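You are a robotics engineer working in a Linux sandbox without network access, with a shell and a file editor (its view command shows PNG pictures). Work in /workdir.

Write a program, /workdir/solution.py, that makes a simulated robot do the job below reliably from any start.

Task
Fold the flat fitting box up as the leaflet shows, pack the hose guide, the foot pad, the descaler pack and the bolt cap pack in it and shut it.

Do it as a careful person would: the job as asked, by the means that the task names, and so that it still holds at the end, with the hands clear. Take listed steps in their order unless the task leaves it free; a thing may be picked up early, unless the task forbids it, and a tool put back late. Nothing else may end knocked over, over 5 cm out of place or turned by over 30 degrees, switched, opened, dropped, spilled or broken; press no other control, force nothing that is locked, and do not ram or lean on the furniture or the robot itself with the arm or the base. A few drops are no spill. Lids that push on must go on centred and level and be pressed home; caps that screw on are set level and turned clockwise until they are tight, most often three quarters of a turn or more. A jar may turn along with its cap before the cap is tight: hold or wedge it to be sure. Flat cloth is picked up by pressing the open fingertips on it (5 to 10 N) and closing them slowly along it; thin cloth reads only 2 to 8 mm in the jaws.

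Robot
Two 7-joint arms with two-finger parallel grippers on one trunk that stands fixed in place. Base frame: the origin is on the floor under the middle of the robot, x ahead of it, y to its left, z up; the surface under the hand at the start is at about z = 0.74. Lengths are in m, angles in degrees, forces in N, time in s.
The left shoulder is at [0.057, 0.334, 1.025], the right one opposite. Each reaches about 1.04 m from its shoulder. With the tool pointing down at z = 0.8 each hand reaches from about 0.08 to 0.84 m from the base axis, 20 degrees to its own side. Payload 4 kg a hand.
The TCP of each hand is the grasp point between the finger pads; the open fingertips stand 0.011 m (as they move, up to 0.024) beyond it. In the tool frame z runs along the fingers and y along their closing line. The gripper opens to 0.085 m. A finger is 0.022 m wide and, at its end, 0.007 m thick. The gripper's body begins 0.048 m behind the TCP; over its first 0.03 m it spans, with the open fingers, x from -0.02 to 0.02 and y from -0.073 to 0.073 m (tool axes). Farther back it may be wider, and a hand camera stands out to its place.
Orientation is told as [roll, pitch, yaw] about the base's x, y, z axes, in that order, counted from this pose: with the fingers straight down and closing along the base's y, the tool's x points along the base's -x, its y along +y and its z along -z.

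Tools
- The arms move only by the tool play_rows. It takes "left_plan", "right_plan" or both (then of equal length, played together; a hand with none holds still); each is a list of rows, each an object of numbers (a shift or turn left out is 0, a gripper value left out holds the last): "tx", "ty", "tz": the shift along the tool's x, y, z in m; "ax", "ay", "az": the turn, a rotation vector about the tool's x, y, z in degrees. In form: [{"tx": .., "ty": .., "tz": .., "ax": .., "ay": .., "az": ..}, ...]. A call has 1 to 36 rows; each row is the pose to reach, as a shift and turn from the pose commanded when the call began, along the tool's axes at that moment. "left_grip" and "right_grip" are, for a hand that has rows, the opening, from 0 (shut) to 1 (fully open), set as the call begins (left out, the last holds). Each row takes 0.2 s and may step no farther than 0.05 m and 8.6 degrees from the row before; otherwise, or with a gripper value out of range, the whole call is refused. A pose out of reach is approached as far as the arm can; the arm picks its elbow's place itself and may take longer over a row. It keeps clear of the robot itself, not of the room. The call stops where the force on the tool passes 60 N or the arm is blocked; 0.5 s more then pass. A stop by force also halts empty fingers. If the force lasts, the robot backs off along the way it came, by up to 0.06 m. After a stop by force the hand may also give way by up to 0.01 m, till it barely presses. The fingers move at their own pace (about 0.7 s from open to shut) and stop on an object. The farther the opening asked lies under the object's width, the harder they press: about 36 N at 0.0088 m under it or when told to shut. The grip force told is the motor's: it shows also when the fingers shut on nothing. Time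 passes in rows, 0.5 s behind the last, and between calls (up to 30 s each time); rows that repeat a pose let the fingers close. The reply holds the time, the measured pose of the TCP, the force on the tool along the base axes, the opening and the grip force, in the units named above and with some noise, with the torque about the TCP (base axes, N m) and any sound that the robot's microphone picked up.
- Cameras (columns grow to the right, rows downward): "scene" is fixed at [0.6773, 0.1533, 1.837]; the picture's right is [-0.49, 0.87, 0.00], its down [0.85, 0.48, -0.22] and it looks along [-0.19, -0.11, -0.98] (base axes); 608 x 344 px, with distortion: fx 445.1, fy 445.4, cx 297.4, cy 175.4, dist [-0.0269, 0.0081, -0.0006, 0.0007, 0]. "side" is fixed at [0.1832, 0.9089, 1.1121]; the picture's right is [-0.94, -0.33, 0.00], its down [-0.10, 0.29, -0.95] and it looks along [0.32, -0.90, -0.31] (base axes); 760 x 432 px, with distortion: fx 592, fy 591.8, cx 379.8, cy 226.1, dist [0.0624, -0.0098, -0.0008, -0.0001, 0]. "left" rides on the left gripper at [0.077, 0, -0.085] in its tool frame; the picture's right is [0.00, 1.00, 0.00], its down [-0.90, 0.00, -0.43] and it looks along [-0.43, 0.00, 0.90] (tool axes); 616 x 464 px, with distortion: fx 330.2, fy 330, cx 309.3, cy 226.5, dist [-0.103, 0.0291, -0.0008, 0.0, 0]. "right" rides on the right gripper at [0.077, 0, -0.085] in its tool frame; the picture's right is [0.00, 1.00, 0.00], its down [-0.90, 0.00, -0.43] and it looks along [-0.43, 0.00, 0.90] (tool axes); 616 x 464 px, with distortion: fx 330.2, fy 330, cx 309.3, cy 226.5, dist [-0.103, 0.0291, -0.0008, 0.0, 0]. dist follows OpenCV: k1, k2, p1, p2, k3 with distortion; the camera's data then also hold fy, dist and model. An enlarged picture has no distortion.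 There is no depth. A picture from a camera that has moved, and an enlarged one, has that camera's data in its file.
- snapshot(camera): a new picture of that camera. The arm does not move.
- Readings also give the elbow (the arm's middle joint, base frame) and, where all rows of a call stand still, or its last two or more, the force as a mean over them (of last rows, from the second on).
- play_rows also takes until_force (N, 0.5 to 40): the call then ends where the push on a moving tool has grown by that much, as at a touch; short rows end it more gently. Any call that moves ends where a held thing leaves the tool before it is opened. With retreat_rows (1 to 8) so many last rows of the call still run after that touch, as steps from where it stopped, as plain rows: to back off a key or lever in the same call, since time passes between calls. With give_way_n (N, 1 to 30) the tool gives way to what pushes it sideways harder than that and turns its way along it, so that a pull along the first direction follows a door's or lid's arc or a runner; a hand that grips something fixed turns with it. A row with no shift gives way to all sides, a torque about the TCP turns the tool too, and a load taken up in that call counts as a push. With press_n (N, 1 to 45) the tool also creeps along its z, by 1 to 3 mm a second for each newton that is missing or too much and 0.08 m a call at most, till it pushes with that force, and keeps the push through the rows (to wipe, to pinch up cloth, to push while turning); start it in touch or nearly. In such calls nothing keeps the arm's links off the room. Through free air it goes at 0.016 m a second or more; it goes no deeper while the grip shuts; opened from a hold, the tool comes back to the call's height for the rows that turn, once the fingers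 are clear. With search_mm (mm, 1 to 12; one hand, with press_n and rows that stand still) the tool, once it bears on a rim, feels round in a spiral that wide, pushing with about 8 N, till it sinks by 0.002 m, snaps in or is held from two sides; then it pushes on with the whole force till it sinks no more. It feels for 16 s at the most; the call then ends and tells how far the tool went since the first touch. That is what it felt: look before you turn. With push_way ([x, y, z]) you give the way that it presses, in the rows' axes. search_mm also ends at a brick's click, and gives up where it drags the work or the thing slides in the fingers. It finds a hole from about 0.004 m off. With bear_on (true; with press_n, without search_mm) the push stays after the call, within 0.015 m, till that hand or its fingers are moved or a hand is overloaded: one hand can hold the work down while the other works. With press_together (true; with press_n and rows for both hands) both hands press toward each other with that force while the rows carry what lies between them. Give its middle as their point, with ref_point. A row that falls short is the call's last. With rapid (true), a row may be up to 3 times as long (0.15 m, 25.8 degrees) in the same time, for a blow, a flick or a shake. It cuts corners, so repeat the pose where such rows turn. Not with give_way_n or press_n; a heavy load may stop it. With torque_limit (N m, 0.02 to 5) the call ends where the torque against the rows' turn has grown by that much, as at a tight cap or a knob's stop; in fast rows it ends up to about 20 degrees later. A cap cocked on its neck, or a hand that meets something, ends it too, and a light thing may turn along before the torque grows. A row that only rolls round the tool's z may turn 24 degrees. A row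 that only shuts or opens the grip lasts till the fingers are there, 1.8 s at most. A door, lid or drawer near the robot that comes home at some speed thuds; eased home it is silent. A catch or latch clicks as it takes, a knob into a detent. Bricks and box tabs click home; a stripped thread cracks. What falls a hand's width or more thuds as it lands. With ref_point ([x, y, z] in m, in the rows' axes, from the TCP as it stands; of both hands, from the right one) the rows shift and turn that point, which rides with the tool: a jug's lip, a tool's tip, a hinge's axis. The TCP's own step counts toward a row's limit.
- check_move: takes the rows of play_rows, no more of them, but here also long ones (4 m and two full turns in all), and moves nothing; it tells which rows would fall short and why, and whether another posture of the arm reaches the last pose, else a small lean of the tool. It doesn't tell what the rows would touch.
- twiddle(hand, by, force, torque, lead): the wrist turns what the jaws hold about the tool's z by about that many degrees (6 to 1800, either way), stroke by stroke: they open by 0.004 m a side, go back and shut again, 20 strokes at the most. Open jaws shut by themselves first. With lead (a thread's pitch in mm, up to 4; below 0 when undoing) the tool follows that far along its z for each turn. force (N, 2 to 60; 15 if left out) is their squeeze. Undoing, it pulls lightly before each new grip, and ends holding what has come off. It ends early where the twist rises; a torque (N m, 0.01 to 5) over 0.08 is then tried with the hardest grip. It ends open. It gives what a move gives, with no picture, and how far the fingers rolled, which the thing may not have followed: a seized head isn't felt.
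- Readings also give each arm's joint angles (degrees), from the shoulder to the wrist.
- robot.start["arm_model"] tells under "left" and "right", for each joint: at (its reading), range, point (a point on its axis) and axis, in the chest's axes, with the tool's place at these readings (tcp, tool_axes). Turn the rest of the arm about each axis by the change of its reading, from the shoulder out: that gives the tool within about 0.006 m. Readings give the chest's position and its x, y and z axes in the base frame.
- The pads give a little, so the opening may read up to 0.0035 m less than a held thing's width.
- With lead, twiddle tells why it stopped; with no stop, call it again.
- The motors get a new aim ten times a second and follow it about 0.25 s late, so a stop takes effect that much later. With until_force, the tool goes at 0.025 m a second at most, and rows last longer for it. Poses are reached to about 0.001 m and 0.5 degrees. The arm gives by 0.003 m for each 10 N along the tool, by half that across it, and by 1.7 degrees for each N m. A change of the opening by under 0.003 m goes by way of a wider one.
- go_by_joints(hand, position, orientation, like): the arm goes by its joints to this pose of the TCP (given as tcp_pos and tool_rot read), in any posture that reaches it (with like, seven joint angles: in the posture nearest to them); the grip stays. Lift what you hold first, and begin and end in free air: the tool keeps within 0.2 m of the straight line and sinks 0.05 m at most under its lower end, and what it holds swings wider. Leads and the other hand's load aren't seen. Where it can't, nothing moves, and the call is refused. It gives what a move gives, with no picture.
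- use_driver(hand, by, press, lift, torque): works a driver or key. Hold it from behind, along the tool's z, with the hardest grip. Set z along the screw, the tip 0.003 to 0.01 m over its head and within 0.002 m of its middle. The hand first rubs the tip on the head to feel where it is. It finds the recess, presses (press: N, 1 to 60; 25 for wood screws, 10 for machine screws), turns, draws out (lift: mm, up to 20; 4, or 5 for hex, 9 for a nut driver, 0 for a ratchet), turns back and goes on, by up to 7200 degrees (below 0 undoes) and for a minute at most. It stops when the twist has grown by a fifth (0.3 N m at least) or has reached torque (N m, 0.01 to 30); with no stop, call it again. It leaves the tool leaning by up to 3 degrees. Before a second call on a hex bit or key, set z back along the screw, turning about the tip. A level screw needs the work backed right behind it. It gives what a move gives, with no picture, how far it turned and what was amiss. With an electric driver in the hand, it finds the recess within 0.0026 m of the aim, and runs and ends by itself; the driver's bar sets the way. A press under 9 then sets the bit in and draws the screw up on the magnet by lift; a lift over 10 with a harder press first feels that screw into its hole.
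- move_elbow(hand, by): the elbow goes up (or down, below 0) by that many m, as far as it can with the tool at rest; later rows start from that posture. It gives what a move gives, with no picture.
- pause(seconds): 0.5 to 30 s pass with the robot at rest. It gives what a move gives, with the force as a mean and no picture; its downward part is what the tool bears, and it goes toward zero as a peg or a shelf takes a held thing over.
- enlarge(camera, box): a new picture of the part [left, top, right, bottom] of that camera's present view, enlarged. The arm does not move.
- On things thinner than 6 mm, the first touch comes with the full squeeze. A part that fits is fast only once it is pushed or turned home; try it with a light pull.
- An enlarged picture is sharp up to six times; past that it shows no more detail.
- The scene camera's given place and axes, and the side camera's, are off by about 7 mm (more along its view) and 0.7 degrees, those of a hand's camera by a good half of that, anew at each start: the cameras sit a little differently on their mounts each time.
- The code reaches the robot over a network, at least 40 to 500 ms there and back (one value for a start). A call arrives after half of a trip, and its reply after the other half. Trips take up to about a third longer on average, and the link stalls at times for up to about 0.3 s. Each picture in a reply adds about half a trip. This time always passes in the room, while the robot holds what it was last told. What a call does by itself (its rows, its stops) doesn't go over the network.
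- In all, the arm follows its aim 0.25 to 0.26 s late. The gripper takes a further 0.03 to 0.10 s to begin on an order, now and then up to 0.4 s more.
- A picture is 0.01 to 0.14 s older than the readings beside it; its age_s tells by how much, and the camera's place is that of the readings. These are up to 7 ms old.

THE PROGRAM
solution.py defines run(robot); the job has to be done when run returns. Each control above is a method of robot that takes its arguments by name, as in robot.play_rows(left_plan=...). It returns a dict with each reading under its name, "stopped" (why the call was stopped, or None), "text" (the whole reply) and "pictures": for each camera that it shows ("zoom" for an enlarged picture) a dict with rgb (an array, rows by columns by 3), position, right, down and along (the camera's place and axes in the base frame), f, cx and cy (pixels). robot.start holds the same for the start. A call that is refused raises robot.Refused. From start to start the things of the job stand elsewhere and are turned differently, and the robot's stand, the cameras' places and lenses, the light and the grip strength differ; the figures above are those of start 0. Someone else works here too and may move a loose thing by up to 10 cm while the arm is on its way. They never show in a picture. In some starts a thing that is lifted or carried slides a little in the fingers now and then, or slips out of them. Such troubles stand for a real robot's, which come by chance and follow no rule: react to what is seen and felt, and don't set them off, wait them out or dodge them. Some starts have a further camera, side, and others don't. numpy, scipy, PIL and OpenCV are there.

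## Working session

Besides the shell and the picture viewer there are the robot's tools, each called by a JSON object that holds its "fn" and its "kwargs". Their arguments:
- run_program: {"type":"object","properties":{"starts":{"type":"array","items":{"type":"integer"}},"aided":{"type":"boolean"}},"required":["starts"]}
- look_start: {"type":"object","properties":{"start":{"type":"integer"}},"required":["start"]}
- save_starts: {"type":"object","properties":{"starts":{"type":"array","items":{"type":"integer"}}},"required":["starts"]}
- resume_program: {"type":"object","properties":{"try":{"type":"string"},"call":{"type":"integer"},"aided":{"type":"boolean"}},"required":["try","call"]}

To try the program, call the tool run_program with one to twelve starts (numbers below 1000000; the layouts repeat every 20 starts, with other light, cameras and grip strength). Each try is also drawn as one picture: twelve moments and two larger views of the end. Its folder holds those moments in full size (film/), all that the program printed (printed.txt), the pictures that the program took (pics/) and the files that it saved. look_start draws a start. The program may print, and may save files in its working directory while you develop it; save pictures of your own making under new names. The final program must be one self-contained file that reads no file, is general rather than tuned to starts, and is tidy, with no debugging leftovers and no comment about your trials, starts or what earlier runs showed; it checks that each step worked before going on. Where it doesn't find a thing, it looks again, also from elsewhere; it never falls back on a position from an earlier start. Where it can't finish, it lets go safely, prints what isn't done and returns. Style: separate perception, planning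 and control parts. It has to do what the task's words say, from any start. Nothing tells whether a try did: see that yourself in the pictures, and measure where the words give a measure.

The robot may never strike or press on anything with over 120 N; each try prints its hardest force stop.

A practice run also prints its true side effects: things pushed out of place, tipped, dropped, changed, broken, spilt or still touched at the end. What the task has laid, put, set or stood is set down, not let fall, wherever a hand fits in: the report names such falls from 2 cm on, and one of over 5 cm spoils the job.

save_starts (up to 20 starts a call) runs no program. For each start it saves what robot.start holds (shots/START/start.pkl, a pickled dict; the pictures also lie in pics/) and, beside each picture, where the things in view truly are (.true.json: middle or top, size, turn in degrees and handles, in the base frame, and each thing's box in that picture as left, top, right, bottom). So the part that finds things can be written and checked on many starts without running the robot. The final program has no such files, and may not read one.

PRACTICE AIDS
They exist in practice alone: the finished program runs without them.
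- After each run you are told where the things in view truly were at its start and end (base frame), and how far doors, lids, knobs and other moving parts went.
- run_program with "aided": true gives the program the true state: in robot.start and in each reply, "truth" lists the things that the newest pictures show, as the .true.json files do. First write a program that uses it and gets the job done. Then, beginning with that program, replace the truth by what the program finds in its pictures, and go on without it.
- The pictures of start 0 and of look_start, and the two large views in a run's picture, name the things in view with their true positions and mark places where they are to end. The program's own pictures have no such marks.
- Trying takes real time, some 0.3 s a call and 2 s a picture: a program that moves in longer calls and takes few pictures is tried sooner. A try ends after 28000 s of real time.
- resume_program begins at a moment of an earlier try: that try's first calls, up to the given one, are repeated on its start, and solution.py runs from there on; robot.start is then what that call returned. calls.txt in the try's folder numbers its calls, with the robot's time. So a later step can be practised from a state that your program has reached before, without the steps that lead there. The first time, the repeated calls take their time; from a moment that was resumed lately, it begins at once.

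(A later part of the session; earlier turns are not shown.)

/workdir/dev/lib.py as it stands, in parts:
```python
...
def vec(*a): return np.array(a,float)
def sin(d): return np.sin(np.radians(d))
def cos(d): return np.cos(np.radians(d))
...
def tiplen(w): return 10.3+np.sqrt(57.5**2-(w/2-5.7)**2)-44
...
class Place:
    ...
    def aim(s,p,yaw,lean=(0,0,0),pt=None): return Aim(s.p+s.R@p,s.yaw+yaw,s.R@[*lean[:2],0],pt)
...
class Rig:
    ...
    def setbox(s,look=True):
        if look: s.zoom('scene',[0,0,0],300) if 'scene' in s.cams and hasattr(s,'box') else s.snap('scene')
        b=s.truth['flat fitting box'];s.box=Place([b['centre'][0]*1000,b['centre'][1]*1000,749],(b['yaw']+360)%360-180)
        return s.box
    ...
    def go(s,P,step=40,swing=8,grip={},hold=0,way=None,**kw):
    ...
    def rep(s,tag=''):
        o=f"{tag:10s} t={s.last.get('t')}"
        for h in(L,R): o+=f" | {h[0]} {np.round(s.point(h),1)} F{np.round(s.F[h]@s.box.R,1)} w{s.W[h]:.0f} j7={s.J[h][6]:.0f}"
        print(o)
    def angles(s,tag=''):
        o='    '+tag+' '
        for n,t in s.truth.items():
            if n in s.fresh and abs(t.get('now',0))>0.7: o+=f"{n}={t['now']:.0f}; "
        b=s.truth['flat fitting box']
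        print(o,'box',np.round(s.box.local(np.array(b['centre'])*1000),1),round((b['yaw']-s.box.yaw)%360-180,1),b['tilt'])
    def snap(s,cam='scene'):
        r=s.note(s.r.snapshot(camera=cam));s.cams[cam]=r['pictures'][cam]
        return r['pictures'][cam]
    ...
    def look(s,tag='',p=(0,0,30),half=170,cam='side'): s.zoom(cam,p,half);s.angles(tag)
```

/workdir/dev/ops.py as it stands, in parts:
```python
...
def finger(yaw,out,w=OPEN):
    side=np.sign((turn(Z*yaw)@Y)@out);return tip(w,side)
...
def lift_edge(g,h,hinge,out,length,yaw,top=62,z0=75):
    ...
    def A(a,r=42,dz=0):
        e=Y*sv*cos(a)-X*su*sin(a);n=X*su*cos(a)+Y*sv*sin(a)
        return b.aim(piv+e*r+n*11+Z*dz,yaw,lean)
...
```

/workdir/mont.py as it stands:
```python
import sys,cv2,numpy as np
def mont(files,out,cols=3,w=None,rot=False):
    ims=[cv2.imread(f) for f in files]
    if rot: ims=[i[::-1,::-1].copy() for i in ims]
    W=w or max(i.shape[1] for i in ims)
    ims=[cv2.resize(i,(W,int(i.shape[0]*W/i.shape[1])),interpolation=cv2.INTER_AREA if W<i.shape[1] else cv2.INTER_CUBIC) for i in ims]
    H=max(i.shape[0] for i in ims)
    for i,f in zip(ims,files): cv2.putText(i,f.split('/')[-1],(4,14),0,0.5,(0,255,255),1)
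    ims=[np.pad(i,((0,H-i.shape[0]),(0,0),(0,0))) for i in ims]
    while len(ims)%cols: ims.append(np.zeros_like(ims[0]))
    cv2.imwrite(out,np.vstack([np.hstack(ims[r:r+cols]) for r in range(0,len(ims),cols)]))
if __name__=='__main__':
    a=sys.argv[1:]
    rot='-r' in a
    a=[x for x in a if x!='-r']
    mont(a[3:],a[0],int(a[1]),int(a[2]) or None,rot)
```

```bash
cd /workdir; ls; ls runs; cat dev/lib.py
```

```text
__pycache__
dev
geo.py
last.sh
mk.sh
mont.py
pics
runs
shots
solution.py
start0
002_start0
003_start0
004_start0
005_start0
006_start0
007_start0
008_start0
009_start0
010_start0
011_start0
012_start0
013_start0
import numpy as np, time, re, cv2
from scipy.spatial.transform import Rotation as Rot
np.set_printoptions(suppress=True,linewidth=200)
def print(*a):
    with open('log.txt','a') as f: f.write(' '.join(str(x) for x in a)+'\n')
R0=np.diag([-1.,1,-1])
X,Y,Z=np.eye(3)
def vec(*a): return np.array(a,float)
def sin(d): return np.sin(np.radians(d))
def cos(d): return np.cos(np.radians(d))
def turn(v): return Rot.from_rotvec(np.array(v,float),degrees=True).as_matrix()
def frame(R,p):
    T=np.eye(4);T[:3,:3]=R;T[:3,3]=p;return T
def at(T,p): return np.asarray(p,float)@T[:3,:3].T+T[:3,3]
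def tiplen(w): return 10.3+np.sqrt(57.5**2-(w/2-5.7)**2)-44
def tip(w=0,side=0,x=0): return vec(x,side*w/2,tiplen(w))
class Aim:
    def __init__(s,p,yaw,lean=(0,0,0),pt=None):
        s.p=np.array(p,float);s.yaw=float(yaw);s.lean=np.array([*lean[:2],0.]);s.pt=tip() if pt is None else np.array(pt,float)
    @property
    def R(s): return turn(np.cross(Z,s.lean))@turn(Z*s.yaw)@R0
    @property
    def T(s): R=s.R;return frame(R,s.p-R@s.pt)
    def about(s,pt): return Aim(at(s.T,pt),s.yaw,s.lean,pt)
    def plus(s,d): return Aim(s.p+d,s.yaw,s.lean,s.pt)
    def toward(s,o,k):
        a=s.about(o.pt);return Aim(a.p+(o.p-a.p)*k,a.yaw+(o.yaw-a.yaw)*k,a.lean+(o.lean-a.lean)*k,o.pt)
    @staticmethod
    def of(T,near,pt):
        up=-T[:3,2];h=np.hypot(*up[:2]);lean=vec(up[0],up[1],0)/max(h,1e-9)*np.degrees(np.arctan2(h,up[2]))
        M=turn(np.cross(Z,lean)).T@T[:3,:3]@R0;yaw=np.degrees(np.arctan2(M[1,0],M[0,0]))
        return Aim(at(T,pt),near+(yaw-near+180)%360-180,lean,pt)
def gap(A,B):
    return np.linalg.norm(A[:3,3]-B[:3,3]),np.degrees(Rot.from_matrix(A[:3,:3].T@B[:3,:3]).magnitude())
class Place:
    def __init__(s,p,yaw): s.p=np.array(p,float);s.yaw=yaw;s.R=turn(Z*yaw)
    def aim(s,p,yaw,lean=(0,0,0),pt=None): return Aim(s.p+s.R@p,s.yaw+yaw,s.R@[*lean[:2],0],pt)
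    def local(s,p): return (p-s.p)@s.R
    def world(s,p): return s.p+np.asarray(p,float)@s.R.T
L,R='left','right'
class Rig:
    def __init__(s,robot,yaws=None):
        s.r=robot;s.meas={};s.F={};s.W={};s.J={};s.truth={};s.fresh=set();s.note(robot.start)
        s.cmd={h:Aim.of(s.meas[h],(yaws or {}).get(h,0),tip()) for h in(L,R)};s.t0=time.time();s.cams=dict(robot.start.get('pictures',{}))
        for h in (L,R): s.resync(h)
    def note(s,r):
        if 'left_tcp_pos' in r:
            s.last=r
            for h in(L,R):
                s.meas[h]=frame(Rot.from_euler('xyz',r[h+'_tool_rot'],degrees=True).as_matrix()@R0,np.array(r[h+'_tcp_pos'])*1000)
                s.F[h]=np.array(r.get(h+'_mean force',r[h+'_wrist_force']));s.W[h]=r[h+'_gripper_width']*1000;s.J[h]=r[h+'_joint angles']
            for l in r['text'].split('\n'):
                if not re.match(r'(left|right)[_ ]|t:|chest|stopped',l): print('   >>',l[:200])
        if r.get('truth'):
            s.fresh=set()
            for t in r['truth']: n=t['name'].replace('flat fitting box ','');s.truth[n]=t;s.fresh.add(n)
        return r
    def setbox(s,look=True):
        if look: s.zoom('scene',[0,0,0],300) if 'scene' in s.cams and hasattr(s,'box') else s.snap('scene')
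        b=s.truth['flat fitting box'];s.box=Place([b['centre'][0]*1000,b['centre'][1]*1000,749],(b['yaw']+360)%360-180)
        return s.box
    def point(s,h,pt=None): return s.box.local(at(s.meas[h],s.cmd[h].pt if pt is None else pt))
    def unloaded(s,h):
        T=s.meas[h].copy();f=T[:3,:3].T@s.F[h]
        if np.linalg.norm(f)>2: T[:3,3]-=T[:3,:3]@(f*[0.15,0.15,0.3])
        return T
    def resync(s,h): s.cmd[h]=Aim.of(s.unloaded(h),s.cmd[h].yaw,s.cmd[h].pt)
    def go(s,P,step=40,swing=8,grip={},hold=0,way=None,**kw):
        P={h:(p if isinstance(p,list) else [p]) for h,p in P.items()}
        n=max(len(p) for p in P.values())
        for h in P: P[h]=[s.cmd[h]]+P[h]+[P[h][-1]]*(n-len(P[h]))
        rows={h:[] for h in P}
        for i in range(n):
            k=1
            while True:
                seg={h:[P[h][i].toward(P[h][i+1],j/k) for j in range(k+1)] for h in P}
                over=max(max(d/step,a/swing) for h in P for d,a in(gap(A.T,B.T) for A,B in zip(seg[h],seg[h][1:])))
                if abs(P[list(P)[0]][i].yaw-P[list(P)[0]][i+1].yaw)/k>90 or any(abs(P[h][i].yaw-P[h][i+1].yaw)/k>90 for h in P): k+=1;continue
                if over<=1.001: break
                k=max(k+1,int(k*over))
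            for h in P: rows[h]+=seg[h][1:]
        for h in P: rows[h]+=[rows[h][-1]]*hold
        N=len(rows[h])
        for a in range(0,N,36):
            args=dict(kw)
            for h in P:
                inv=np.linalg.inv(s.cmd[h].T);pl=[]
                for A in rows[h][a:a+36]:
                    D=inv@A.T;rv=Rot.from_matrix(D[:3,:3]).as_rotvec(degrees=True)
                    pl.append(dict(zip(('tx','ty','tz','ax','ay','az'),map(float,[*D[:3,3]/1000,*rv]))))
                args[h+'_plan']=pl
                if h in grip and a==0: args[h+'_grip']=float(min(1,grip[h]/85))
                if way is not None: args['push_way']=[float(v) for v in inv[:3,:3]@way]
            r=s.note(s.r.play_rows(**args))
            for h in P:
                prev=s.cmd[h];s.cmd[h]=rows[h][min(N,a+36)-1]
                m=re.search(r'row (\d+)',r['stopped'] or '')
                if m:
                    k=min(int(m.group(1))-1+a,N-1);s.cmd[h]=rows[h][k]
                if r['stopped'] and "on the row's line" in r['stopped']:
                    A=rows[h][k-1] if k>a else prev;B=rows[h][k];d=B.T[:3,3]-A.T[:3,3]
                    s.cmd[h]=A.toward(B,(s.meas[h][:3,3]-A.T[:3,3])@d/(d@d) if d@d>1e-3 else 1)
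                elif r['stopped'] or 'give_way_n' in kw: s.resync(h)
                elif 'press_n' in kw: s.cmd[h]=s.cmd[h].plus(way*((s.unloaded(h)[:3,3]-s.cmd[h].T[:3,3])@way))
                elif gap(s.cmd[h].T,s.meas[h])[0]>12: print('  SHORT',h,gap(s.cmd[h].T,s.meas[h]),s.J[h]);s.resync(h)
            if r['stopped']: print('  STOP',r['stopped'][:150]);break
        return r
    def press(s,h,way,n,rows=8,**kw): return s.go({h:[s.cmd[h]]*rows},way=np.array(way,float),press_n=n,**kw)
    def rep(s,tag=''):
        o=f"{tag:10s} t={s.last.get('t')}"
        for h in(L,R): o+=f" | {h[0]} {np.round(s.point(h),1)} F{np.round(s.F[h]@s.box.R,1)} w{s.W[h]:.0f} j7={s.J[h][6]:.0f}"
        print(o)
    def angles(s,tag=''):
        o='    '+tag+' '
        for n,t in s.truth.items():
            if n in s.fresh and abs(t.get('now',0))>0.7: o+=f"{n}={t['now']:.0f}; "
        b=s.truth['flat fitting box']
        print(o,'box',np.round(s.box.local(np.array(b['centre'])*1000),1),round((b['yaw']-s.box.yaw)%360-180,1),b['tilt'])
    def snap(s,cam='scene'):
        r=s.note(s.r.snapshot(camera=cam));s.cams[cam]=r['pictures'][cam]
        return r['pictures'][cam]
    def zoom(s,cam,p,half=120):
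        if cam not in s.cams: s.snap(cam)
        c=s.cams[cam]
        d=s.box.world(p)/1000-c['position'];z=d@c['along']
        x=c['cx']+c['f']*(d@c['right'])/z;y=c['cy']+c['f']*(d@c['down'])/z;r=c['f']*half/1000/z
        H,W=c['rgb'].shape[:2]
        rr=s.note(s.r.enlarge(camera=cam,box=[int(max(0,x-r)),int(max(0,y-r*H/W)),int(min(W,x+r)),int(min(H,y+r*H/W))]))
        return rr['pictures']['zoom']
    def look(s,tag='',p=(0,0,30),half=170,cam='side'): s.zoom(cam,p,half);s.angles(tag)
```

```bash
cd /workdir; cat dev/ops.py; echo ------; cat dev/e1.py; echo -----; cat mk.sh last.sh; cat geo.py; cat runs/013_start0/calls.txt | tail -20
```

```text
OPEN=85
def finger(yaw,out,w=OPEN):
    side=np.sign((turn(Z*yaw)@Y)@out);return tip(w,side)
def hold_down(g,h,p,yaw,lean,force=42,w=0,z0=75):
    b=g.box;A=lambda z:b.aim([*p,z],yaw,lean,tip(w))
    lift=11*sin(np.linalg.norm(lean))
    g.go({h:A(z0)},grip={h:w});g.go({h:A(9+lift)},step=25,hold=1)
    g.press(h,-Z,force,rows=8,bear_on=True);g.rep('hold');g.holder=(h,at(g.meas[h],tip(w)))
def follow(g):
    h,p=g.holder;q=at(g.meas[h],g.cmd[h].pt);g.box.p[:2]+=(q-p)[:2];g.holder=(h,q)
def let_go(g,h,z=90):
    g.go({h:g.cmd[h].plus(Z*35)},hold=1);g.resync(h);g.go({h:g.cmd[h].plus(Z*(z-20))})
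def lift_edge(g,h,hinge,out,length,yaw,top=62,z0=75):
    b=g.box;pt=finger(yaw,out);hinge=vec(*hinge,0)
    A=lambda r,z,a:b.aim(hinge+out*r+Z*z,yaw,out*a,pt)
    g.go({h:A(length+6,z0,5)},grip={h:OPEN});g.go({h:A(length+6,4,5)},step=25,hold=1)
    g.press(h,-Z,3,rows=7);g.rep('down')
    g.press(h,-b.R@out,12,rows=10);g.rep('edge')
    edge=(g.point(h)-hinge)@out;c=g.cmd[h]
    g.go({h:[c.plus(b.R@(-out*(length*(1-cos(a))+1.5*np.radians(a))+Z*length*sin(a))) for a in np.linspace(0,top,7)[1:]]},step=50,hold=3);g.rep('lifted')
    return edge-length
def fold_path(b,hinge,out,length,yaw,a0,a1,lean=15,lap=11,lean1=None,w=OPEN):
    pt=finger(yaw,out,w);hinge=vec(*hinge,1.5);P=[]
    for a in np.linspace(a0,a1,int(abs(a1-a0)/7)+2):
        al=lean if lean1 is None else np.interp(a,[75,130],[lean,lean1])
        e=out*cos(a)+Z*sin(a);n=out*sin(a)-Z*cos(a)
        d=-out*sin(al)-Z*cos(al) if a+al<90 else -e
        P.append(b.aim(hinge+e*length+n*1.5+d*lap,yaw,out*al,pt))
    return P
def fold(g,h,hinge,out,length,yaw,to,dwell=0,lean1=25,z0=75):
    b=g.box
    sh=lift_edge(g,h,hinge,out,length,yaw,z0=z0);g.look('lifted')
    pt=finger(yaw,out);A=lambda r,z,a:b.aim(vec(*hinge,0)+out*r+Z*z,yaw,out*a,pt)
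    g.go({h:[A(length-10,length,6),A(length+6,length-15,8),A(length+6,9,10)]},step=15);g.look('sprung')
    P=fold_path(b,hinge,out,length,yaw,24,to,lean=10,lap=13,lean1=lean1)
    g.go({h:P},hold=3);g.rep('folded')
    if dwell: g.note(g.r.pause(seconds=dwell));g.rep('dwelt')
    return P
def unfold(g,h,P,n=7):
    g.go({h:P[::-1][1:n:2]+[Aim(P[-n].p*[1,1,0]+[0,0,749+75],P[-n].yaw,P[-n].lean,P[-n].pt)]})
def fold_ear(g,h,su,sv,yaw,to=135,lean=(0,0),side=75,dwell=2):
    b=g.box;z=27;piv=vec(su*(89+z/np.tan(np.radians(side))),sv*78,z)
    def A(a,r=42,dz=0):
        e=Y*sv*cos(a)-X*su*sin(a);n=X*su*cos(a)+Y*sv*sin(a)
        return b.aim(piv+e*r+n*11+Z*dz,yaw,lean)
    g.go({h:A(-25,dz=55)},grip={h:0});g.go({h:A(-25)},step=25)
    g.go({h:[A(a) for a in np.linspace(-15,to,14)]},hold=2);g.rep('ear');g.note(g.r.pause(seconds=dwell));g.rep('dwelt');g.look('held')
    g.go({h:[A(to-25),A(to-50),A(to-60,dz=55)]})
------
def run(robot):
    g=Rig(robot);g.setbox(False);b=g.box
    g.go({R:b.aim([0,-50,120],0,-Y*35),L:b.aim([100,40,120],90)},grip={R:0})
    hold_down(g,R,(0,-45),0,-Y*35)
    P=fold(g,L,(89,35),X,53,90,131,dwell=5);g.look('held');unfold(g,L,P);g.look('free')
    g.go({L:b.aim([0,90,130],0,Y*35)},grip={L:0});let_go(g,R)
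    g.go({R:b.aim([-100,-50,120],-90)});b=g.setbox()
    hold_down(g,L,(0,45),0,Y*35)
    P=fold(g,R,(-89,-35),-X,53,-90,131,dwell=25);g.look('held');unfold(g,R,P);g.look('free')
    b=g.setbox(False)
    fold_ear(g,R,-1,-1,-90,lean=-Y*10,dwell=20);g.look('free')
    fold_ear(g,R,1,-1,-90,lean=-Y*10);g.look('free')
    g.go({R:b.aim([0,-90,130],0,-Y*35)});let_go(g,L)
    g.go({L:b.aim([100,120,120],90)});b=g.setbox()
    hold_down(g,R,(0,-35),0,-Y*30)
    fold_ear(g,L,1,1,90,lean=Y*10);g.look('free')
    fold_ear(g,L,-1,1,90,lean=Y*10);g.look('free')
    g.go({L:b.aim([0,200,100],0)},grip={L:85});g.look('end')
-----
#!/bin/bash
cd /workdir; cat dev/lib.py dev/ops.py dev/$1.py > solution.py; python3 -m py_compile solution.py
#!/bin/bash
d=$(ls -d /workdir/runs/*/ | tail -1); echo $d; cat $d/log.txt | cut -c1-220
cd $d/pics; f=$(ls *.png | grep -v ^000_ ); [ -n "$f" ] && python3 /workdir/mont.py /workdir/pics/m.png ${1:-3} ${2:-600} $f
import json,glob,numpy as np,cv2
from collections import defaultdict
A=defaultdict(lambda: defaultdict(list))
for i in range(20):
    T={}
    for f in glob.glob(f'shots/{i}/pics/*.true.json'):
        for t in json.load(open(f))['things']: T[t['name']]=t
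    b=T['flat fitting box']; c=np.array(b['centre'][:2])
    far=T.get('flat fitting box lid flap') or T['flat fitting box lid']
    d=c-np.array(far['centre'][:2]); a=np.arctan2(d[1],d[0])-np.pi/2
    R=np.array([[np.cos(a),np.sin(a)],[-np.sin(a),np.cos(a)]])
    for n,t in T.items():
        if 'box' in n or 'leaflet' in n:
            for k in('centre','pivot','top'):
                if k in t: A[n][k].append(R@(np.array(t[k][:2])-c))
            if 'handles' in t: A[n]['h'].append(R@(np.array(t['handles'][0][:2])-c))
            if 'leaflet' in n or 'board' in n: print(i,t,R@(np.array(t['centre'][:2])-c))
for n,d in A.items():
    print(n,{k:(np.round(np.mean(v,0)*1000,1).tolist(),len(v)) for k,v in d.items()})
def proj(c,P):
    d=P-np.array(c['position'])
    z=d@np.array(c['along']);x=d@np.array(c['right'])/z;y=d@np.array(c['down'])/z
    if 'dist' in c:
        k1,k2,p1,p2,k3=c['dist'];r2=x*x+y*y;g=1+k1*r2+k2*r2*r2
        x,y=x*g+2*p1*x*y+p2*(r2+2*x*x),y*g+p1*(r2+2*y*y)+2*p2*x*y
    return c['f']*x+c['cx'],c.get('fy',c['f'])*y+c['cy']
a=np.radians(3.0);s=0.0003
U,V=np.meshgrid(np.arange(-0.16,0.16,s),np.arange(-0.35,0.22,s),indexing='ij')
P=np.stack([0.544+U*np.cos(a)-V*np.sin(a),0.112+U*np.sin(a)+V*np.cos(a),U*0+0.752],-1)
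out=np.zeros(U.shape+(3,),np.uint8)
for n in ['021_left']+[f'0{k}_zoom' for k in range(22,30)]:
    c=json.load(open(f'runs/003_start0/pics/{n}.json'));im=cv2.imread(f'runs/003_start0/pics/{n}.png')
    x,y=proj(c,P);o=cv2.remap(im,x.astype('f4'),y.astype('f4'),cv2.INTER_LINEAR)
    m=(x>2)&(y>2)&(x<im.shape[1]-2)&(y<im.shape[0]-2);out[m]=o[m]
for u in range(-150,160,10):
    r=int((u/1000+0.16)/s);cv2.line(out,(0,r),(8,r),(0,255,255));cv2.putText(out,str(u),(10,r+4),0,0.35,(0,255,255))
for v in range(-340,220,20):
    r=int((v/1000+0.35)/s);cv2.line(out,(r,0),(r,8),(0,255,255));cv2.putText(out,str(v),(r-12,20),0,0.35,(0,255,255))
cv2.imwrite('pics/ortho.png',out)
57 137.8 s enlarge
58 139.6 s play_rows
59 141.0 s play_rows
60 143.2 s play_rows
61 144.9 s play_rows
62 146.3 s play_rows
63 150.1 s play_rows
64 152.6 s pause
65 152.7 s enlarge
66 154.2 s play_rows
67 154.3 s enlarge
68 155.9 s play_rows
69 157.8 s play_rows
70 161.7 s play_rows
71 164.2 s pause
72 164.3 s enlarge
73 165.9 s play_rows
74 166.0 s enlarge
75 169.0 s play_rows
76 169.1 s enlarge
```

```bash
cd /workdir; ls runs/013_start0/pics | tail -5; ls start0/pics; cat shots/0/pics/000_scene.true.json | head -c 5000
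```

```text
090_zoom.png
092_zoom.json
092_zoom.png
094_zoom.json
094_zoom.png
000_left.json
000_left.png
000_right.json
000_right.png
000_scene.json
000_scene.png
000_side.json
000_side.png
{"time_s": 0.0, "things": [{"name": "flat fitting box", "centre": [0.544, 0.112, 0.75], "size": [0.178, 0.163, 0.003], "yaw": -177.0, "tilt": 0, "foot_top_z": [0.749, 0.752], "box": [267, 178, 358, 272]}, {"name": "hose guide", "centre": [0.635, 0.36, 0.757], "size": [0.066, 0.051, 0.017], "yaw": -113.0, "tilt": 0, "foot_top_z": [0.749, 0.766], "box": [376, 291, 405, 322]}, {"name": "flat fitting box inside", "top": [0.544, 0.11, 0.752], "size": [0.151, 0.126], "yaw": -177.0}, {"name": "foot pad", "centre": [0.516, 0.437, 0.757], "size": [0.048, 0.048, 0.017], "yaw": 99.0, "tilt": 0, "foot_top_z": [0.749, 0.766], "box": [428, 269, 450, 290]}, {"name": "descaler pack", "centre": [0.615, -0.373, 0.757], "size": [0.066, 0.042, 0.017], "yaw": -59.0, "tilt": 0, "foot_top_z": [0.749, 0.766], "box": [120, 147, 149, 165]}, {"name": "bolt cap pack", "centre": [0.46, -0.355, 0.757], "size": [0.052, 0.038, 0.017], "yaw": 102.0, "tilt": 0, "foot_top_z": [0.749, 0.766], "box": [160, 99, 185, 120]}, {"name": "flat fitting box inner wall", "centre": [0.535, 0.279, 0.75], "handles": [[0.534, 0.297, 0.75]], "moves": "turns", "axis": [1.0, 0.05, 0.0], "pivot": [0.536, 0.253, 0.75], "now": -0.0, "shut_open": [90.0, 0.0], "box": [351, 218, 399, 291]}, {"name": "flat fitting box wall top", "centre": [0.537, 0.25, 0.75], "moves": "turns", "axis": [1.0, 0.05, 0.0], "pivot": [0.537, 0.246, 0.75], "now": -0.0, "shut_open": [90.0, 0.0], "box": [349, 217, 380, 282]}, {"name": "flat fitting box right front ear", "centre": [0.423, 0.213, 0.75], "handles": [[0.426, 0.236, 0.75]], "moves": "turns", "axis": [1.0,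 0.05, 0.0], "pivot": [0.424, 0.184, 0.75], "now": -0.0, "shut_open": [90.0, 0.0], "box": [358, 188, 385, 215]}, {"name": "flat fitting box front wall", "centre": [0.538, 0.22, 0.75], "moves": "turns", "axis": [1.0, 0.05, 0.0], "pivot": [0.54, 0.193, 0.75], "now": -0.0, "shut_open": [90.0, 0.0], "box": [328, 206, 379, 283]}, {"name": "flat fitting box right side", "centre": [0.428, 0.106, 0.75], "moves": "turns", "axis": [-0.05, 1.0, 0.0], "pivot": [0.455, 0.107, 0.75], "now": -0.0, "shut_open": [90.0, 0.0], "box": [301, 160, 367, 205]}, {"name": "flat fitting box left front ear", "centre": [0.654, 0.225, 0.75], "handles": [[0.642, 0.247, 0.75]], "moves": "turns", "axis": [1.0, 0.05, 0.0], "pivot": [0.656, 0.196, 0.75], "now": -0.0, "shut_open": [90.0, 0.0], "box": [317, 273, 349, 299]}, {"name": "flat fitting box right lid wing", "centre": [0.45, -0.108, 0.75], "handles": [[0.434, -0.121, 0.75]], "moves": "turns", "axis": [-0.05, 1.0, 0.0], "pivot": [0.471, -0.104, 0.75], "now": 0.0, "shut_open": [90.0, 0.0], "box": [230, 135, 279, 170]}, {"name": "flat fitting box left side", "centre": [0.659, 0.118, 0.75], "moves": "turns", "axis": [0.05, -1.0, 0.0], "pivot": [0.633, 0.116, 0.75], "now": -0.0, "shut_open": [90.0, 0.0], "box": [259, 243, 327, 292]}, {"name": "flat fitting box lid flap", "centre": [0.56, -0.197, 0.75], "handles": [[0.561, -0.212, 0.75]], "moves": "turns", "axis": [-1.0, -0.05, 0.0], "pivot": [0.559, -0.175, 0.75], "now": 0.0, "shut_open": [90.0, 0.0], "box": [183, 144, 226, 201]}, {"name": "flat fitting box lid", "centre": [0.555, -0.099, 0.75], "moves": "turns", "axis": [-1.0, -0.05, 0.0], "pivot": [0.551, -0.023, 0.75], "now": 0.0, "shut_open": [90.0, 0.0], "box": [195, 145, 280, 231]}]}
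```

View /workdir/runs/013_start0/film.png

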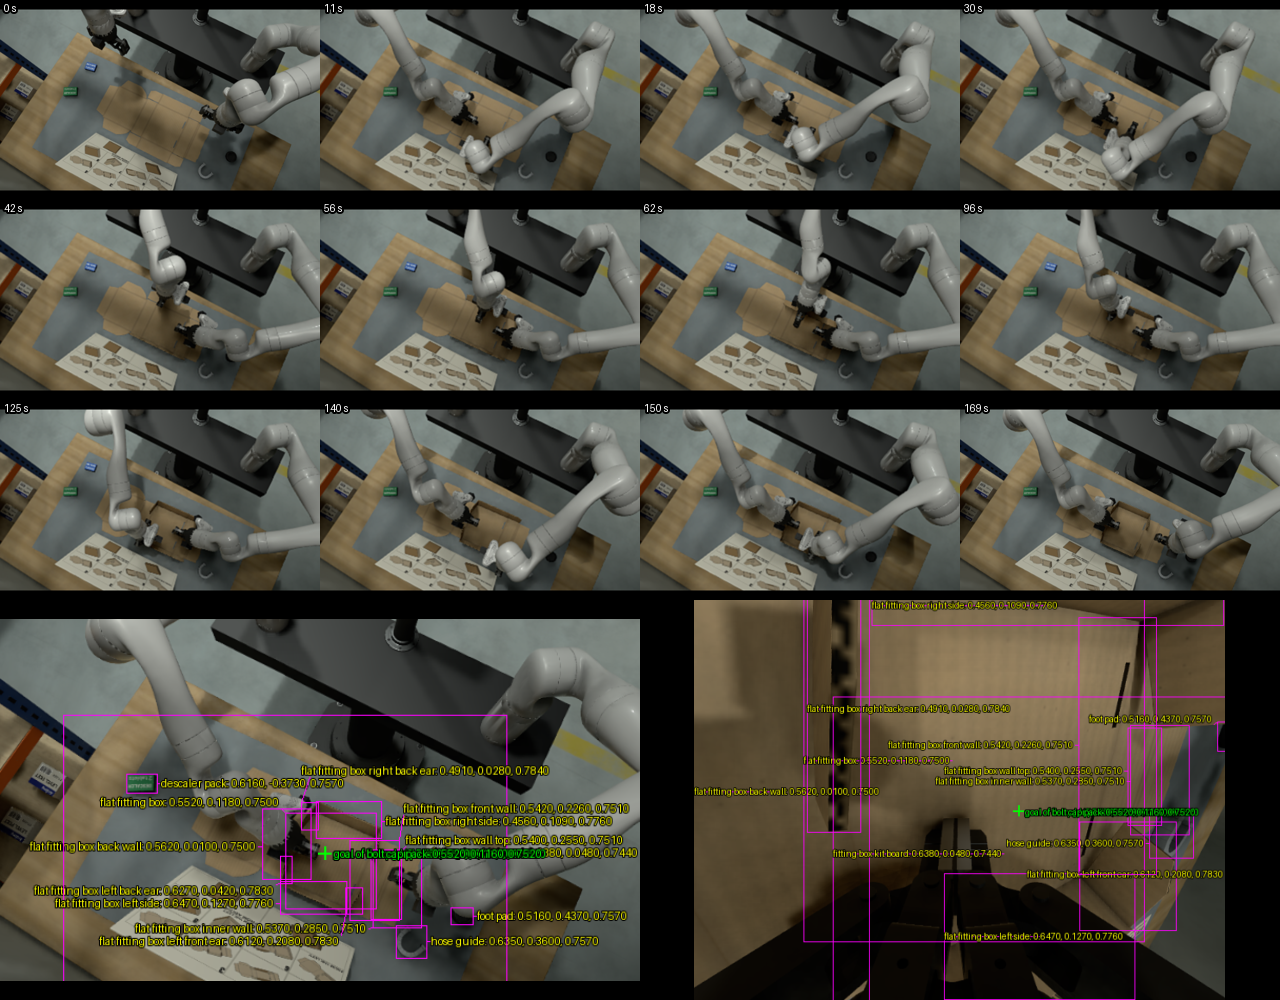

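```bash
cd /workdir; cat > dev/e3.py <<'E'
def ball(w,side): return vec(0,side*(w/2+3.5),tiplen(w)-3.5)
def run(robot):
    g=Rig(robot);g.snap('scene');g.snap('side');b=g.setbox();g.angles('start')
    lift_edge(g,L,(0,81.5),Y,110,0,top=50);g.look('lifted',(0,100,40))
    pt=finger(0,Y);A=lambda r,z,a:b.aim([0,81.5+r,z],0,Y*a,pt)
    g.go({L:[A(100,85,6),A(125,60,8)]},step=15);g.look('sprung',(0,100,40))
    g.go({L:b.aim([0,200,90],0,Y*20)})
    g.go({L:b.aim([0,205,60],0,Y*35)},grip={L:0})
    B=lambda v,z,al,w=0:b.aim([0,v,z],0,Y*al,ball(w,-1))
    g.go({L:B(195,16,35)});g.look('under',(0,100,40))
    def arc(cv,cz,r,a,al,w=0): return B(cv+r*cos(a)+5.5*sin(a),cz+r*sin(a)-5.5*cos(a),al,w)
    g.go({L:[arc(81.5,1.5,r,a,35) for r,a in((103,13),(97,25),(93,37),(90,50))]},hold=2);g.rep('50');g.look('50',(0,100,40))
    g.go({L:[arc(81.5,1.5,90,a,35) for a in(60,70,80,90)]},hold=2);g.rep('90');g.look('90',(0,100,40))
    for a in(110,130,150,170):
        g.go({L:[arc(81.5,54.5,37,a-10,30),arc(81.5,54.5,37,a,30)]},hold=2);g.rep(str(a));g.look(str(a),(0,100,40))
E
./mk.sh e3
```

```text
(no output)
```

{"fn": "resume_program", "kwargs": {"try": "013_start0", "call": 75, "aided": true}}

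```text
start 0: the program ran to its end; ended at 196 s after 27 calls; force stops 0; side effects: fitbox is still touched; picture: runs/014_start0/film.png
truly, at the start (base frame, m): flat fitting box middle [0.544, 0.112, 0.75], turned -177.0 degrees; hose guide middle [0.635, 0.36, 0.757], turned -113.0 degrees; flat fitting box inside top [0.544, 0.11, 0.752], turned -177.0 degrees; foot pad middle [0.516, 0.437, 0.757], turned 99.0 degrees; descaler pack middle [0.615, -0.373, 0.757], turned -59.0 degrees; bolt cap pack middle [0.46, -0.355, 0.757], turned 102.0 degrees; flat fitting box inner wall middle [0.535, 0.279, 0.75], turned to -0.0 degrees (shut 90.0, open 0.0); flat fitting box wall top middle [0.537, 0.25, 0.75], turned to -0.0 degrees (shut 90.0, open 0.0); flat fitting box right front ear middle [0.423, 0.213, 0.75], turned to -0.0 degrees (shut 90.0, open 0.0); flat fitting box front wall middle [0.538, 0.22, 0.75], turned to -0.0 degrees (shut 90.0, open 0.0); flat fitting box right side middle [0.428, 0.106, 0.75], turned to -0.0 degrees (shut 90.0, open 0.0); flat fitting box left front ear middle [0.654, 0.225, 0.75], turned to -0.0 degrees (shut 90.0, open 0.0); flat fitting box right lid wing middle [0.45, -0.108, 0.75], turned to 0.0 degrees (shut 90.0, open 0.0); flat fitting box left side middle [0.659, 0.118, 0.75], turned to -0.0 degrees (shut 90.0, open 0.0); flat fitting box lid flap middle [0.56, -0.197, 0.75], turned to 0.0 degrees (shut 90.0, open 0.0); flat fitting box lid middle [0.555, -0.099, 0.75], turned to 0.0 degrees (shut 90.0, open 0.0)
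truly, at the end (base frame, m): flat fitting box middle [0.553, 0.119, 0.75], turned -174.0 degrees; hose guide middle [0.635, 0.36, 0.757], turned -113.0 degrees; flat fitting box inside top [0.553, 0.117, 0.752], turned -174.0 degrees; foot pad middle [0.516, 0.437, 0.757], turned 99.0 degrees; descaler pack middle [0.616, -0.373, 0.757], turned -60.0 degrees; bolt cap pack middle [0.461, -0.355, 0.757], turned 102.0 degrees; flat fitting box back wall middle [0.564, 0.011, 0.751], turned to 0.4 degrees (shut 90.0, open 0.0); flat fitting box left back ear middle [0.628, 0.043, 0.783], turned to 81.2 degrees (shut 90.0, open 0.0); fitting box kit board middle [0.638, 0.048, 0.744], turned -87.0 degrees; flat fitting box right back ear middle [0.493, 0.029, 0.784], turned to 79.2 degrees (shut 90.0, open 0.0); flat fitting box right front ear middle [0.477, 0.194, 0.784], turned to 80.8 degrees (shut 90.0, open 0.0); flat fitting box left front ear middle [0.612, 0.209, 0.783], turned to 78.6 degrees (shut 90.0, open 0.0); flat fitting box front wall middle [0.543, 0.226, 0.75], turned to -0.0 degrees (shut 90.0, open 0.0); flat fitting box left side middle [0.648, 0.128, 0.776], turned to 75.9 degrees (shut 90.0, open 0.0); flat fitting box right side middle [0.457, 0.109, 0.776], turned to 73.2 degrees (shut 90.0, open 0.0); flat fitting box wall top middle [0.54, 0.256, 0.751], turned to 5.5 degrees (shut 90.0, open 0.0)
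truly, parts that move: flat fitting box inner wall turns from 90 (shut) to 0 (open) degrees: -0 at the start, -1.3 to -0 on the way, -1.1 at the end; flat fitting box wall top turns from 90 (shut) to 0 (open) degrees: -0 at the start, -0 to 5.9 on the way, 5.5 at the end; flat fitting box right front ear turns from 90 (shut) to 0 (open) degrees: -0 at the start, -0 to 143.6 on the way, 80.8 at the end; flat fitting box front wall turns from 90 (shut) to 0 (open) degrees: -0 at the start, -0 to 0.1 on the way, -0 at the end; flat fitting box right side turns from 90 (shut) to 0 (open) degrees: -0 at the start, -0 to 131.1 on the way, 73.2 at the end; flat fitting box left front ear turns from 90 (shut) to 0 (open) degrees: -0 at the start, -0 to 140.1 on the way, 78.6 at the end; flat fitting box right lid wing turns from 90 (shut) to 0 (open) degrees: 0 at the start, 0 to 0 on the way, 0 at the end; flat fitting box left side turns from 90 (shut) to 0 (open) degrees: -0 at the start, -0 to 134.1 on the way, 75.9 at the end
```

```bash
cd /workdir; ./last.sh 4 450
```

```text
/workdir/runs/014_start0/
    start left back ear=81; right back ear=79; left side=76; right side=73; left front ear=79;  box [0. 0. 1.] 0.0 0
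down       t=173.8 | l [ -1.7 197.7   0.7] F[0.2 0.1 1.7] w85 j7=127 | r [  8.  -36.4   3.7] F[-4.3 -4.1 40.5] w0 j7=146
edge       t=176.4 | l [ -1.4 191.5   0.5] F[-0.1  8.5  3.1] w86 j7=126 | r [  8.2 -36.4   3.6] F[-4.2 -4.1 40.5] w0 j7=146
lifted     t=178.8 | l [ -2.3 141.4  83.6] F[-0.1 -0.   0.1] w85 j7=127 | r [  8.4 -36.5   3.6] F[-3.9 -4.3 40.6] w0 j7=146
    lifted left back ear=81; right back ear=79; left side=76; right side=73; wall top=6; left front ear=79; right front ear=81;  box [ 1.  -0.1  1. ] 0.0 0
    sprung left back ear=81; right back ear=79; left side=76; inner wall=-1; wall top=6; left front ear=79; right front ear=81;  box [ 1.  -0.1  1. ] 0.0 0
    under left back ear=81; right back ear=79; left side=76; right side=73; inner wall=-1; wall top=5; left front ear=79;  box [ 1.  -0.1  1. ] 0.0 0
50         t=187.4 | l [ -2.8 136.5  64.4] F[ 0.2 -0.5  0.3] w0 j7=152 | r [  8.9 -36.1   3.6] F[-3.7 -3.8 40. ] w0 j7=146
    50 left back ear=81; right back ear=79; left side=76; inner wall=-1; wall top=6; left front ear=79; right front ear=81;  box [ 1.  -0.1  1. ] 0.0 0
90         t=189.3 | l [-2.4 80.4 90.2] F[ 0.1 -0.3  0.2] w0 j7=146 | r [  8.7 -35.9   3.4] F[-3.2 -3.5 40.2] w0 j7=146
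    90 left back ear=81; right back ear=79; left side=76; right side=73; wall top=6; left front ear=79; right front ear=81;  box [ 1.  -0.1  1. ] 1.0 0
110        t=190.8 | l [-2.6 66.8 89.3] F[ 0.1  0.  -0.1] w0 j7=141 | r [  8.8 -35.8   3.4] F[-3.2 -3.1 40.1] w0 j7=146
    110 left back ear=81; right back ear=79; left side=76; right side=73; wall top=6; left front ear=79; right front ear=81;  box [ 1.  -0.1  1. ] 1.0 0
130        t=192.3 | l [-2.4 54.  84. ] F[-0.  -0.3 -0.1] w0 j7=140 | r [  8.9 -35.8   3.4] F[-3.1 -3.1 40.1] w0 j7=146
    130 left back ear=81; right back ear=79; left side=76; right side=73; wall top=6; left front ear=79; right front ear=81;  box [ 1.  -0.1  1. ] 1.0 0
150        t=193.8 | l [-1.9 44.3 75.5] F[ 0.  -0.1 -0.1] w0 j7=139 | r [  8.9 -35.7   3.4] F[-2.9 -3.  39.5] w0 j7=146
    150 left back ear=81; right back ear=79; left side=76; right side=73; wall top=6; left front ear=79; right front ear=81;  box [1.1 0.9 1. ] 1.0 0
170        t=195.4 | l [-3.  38.1 64.3] F[ 0.4 -0.1 -0.3] w0 j7=138 | r [  9.  -35.7   3.4] F[-2.9 -2.9 39.8] w0 j7=146
    170 left back ear=81; right back ear=79; left side=76; right side=73; wall top=6; left front ear=79; right front ear=81;  box [1.1 0.9 1. ] 1.0 0
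```

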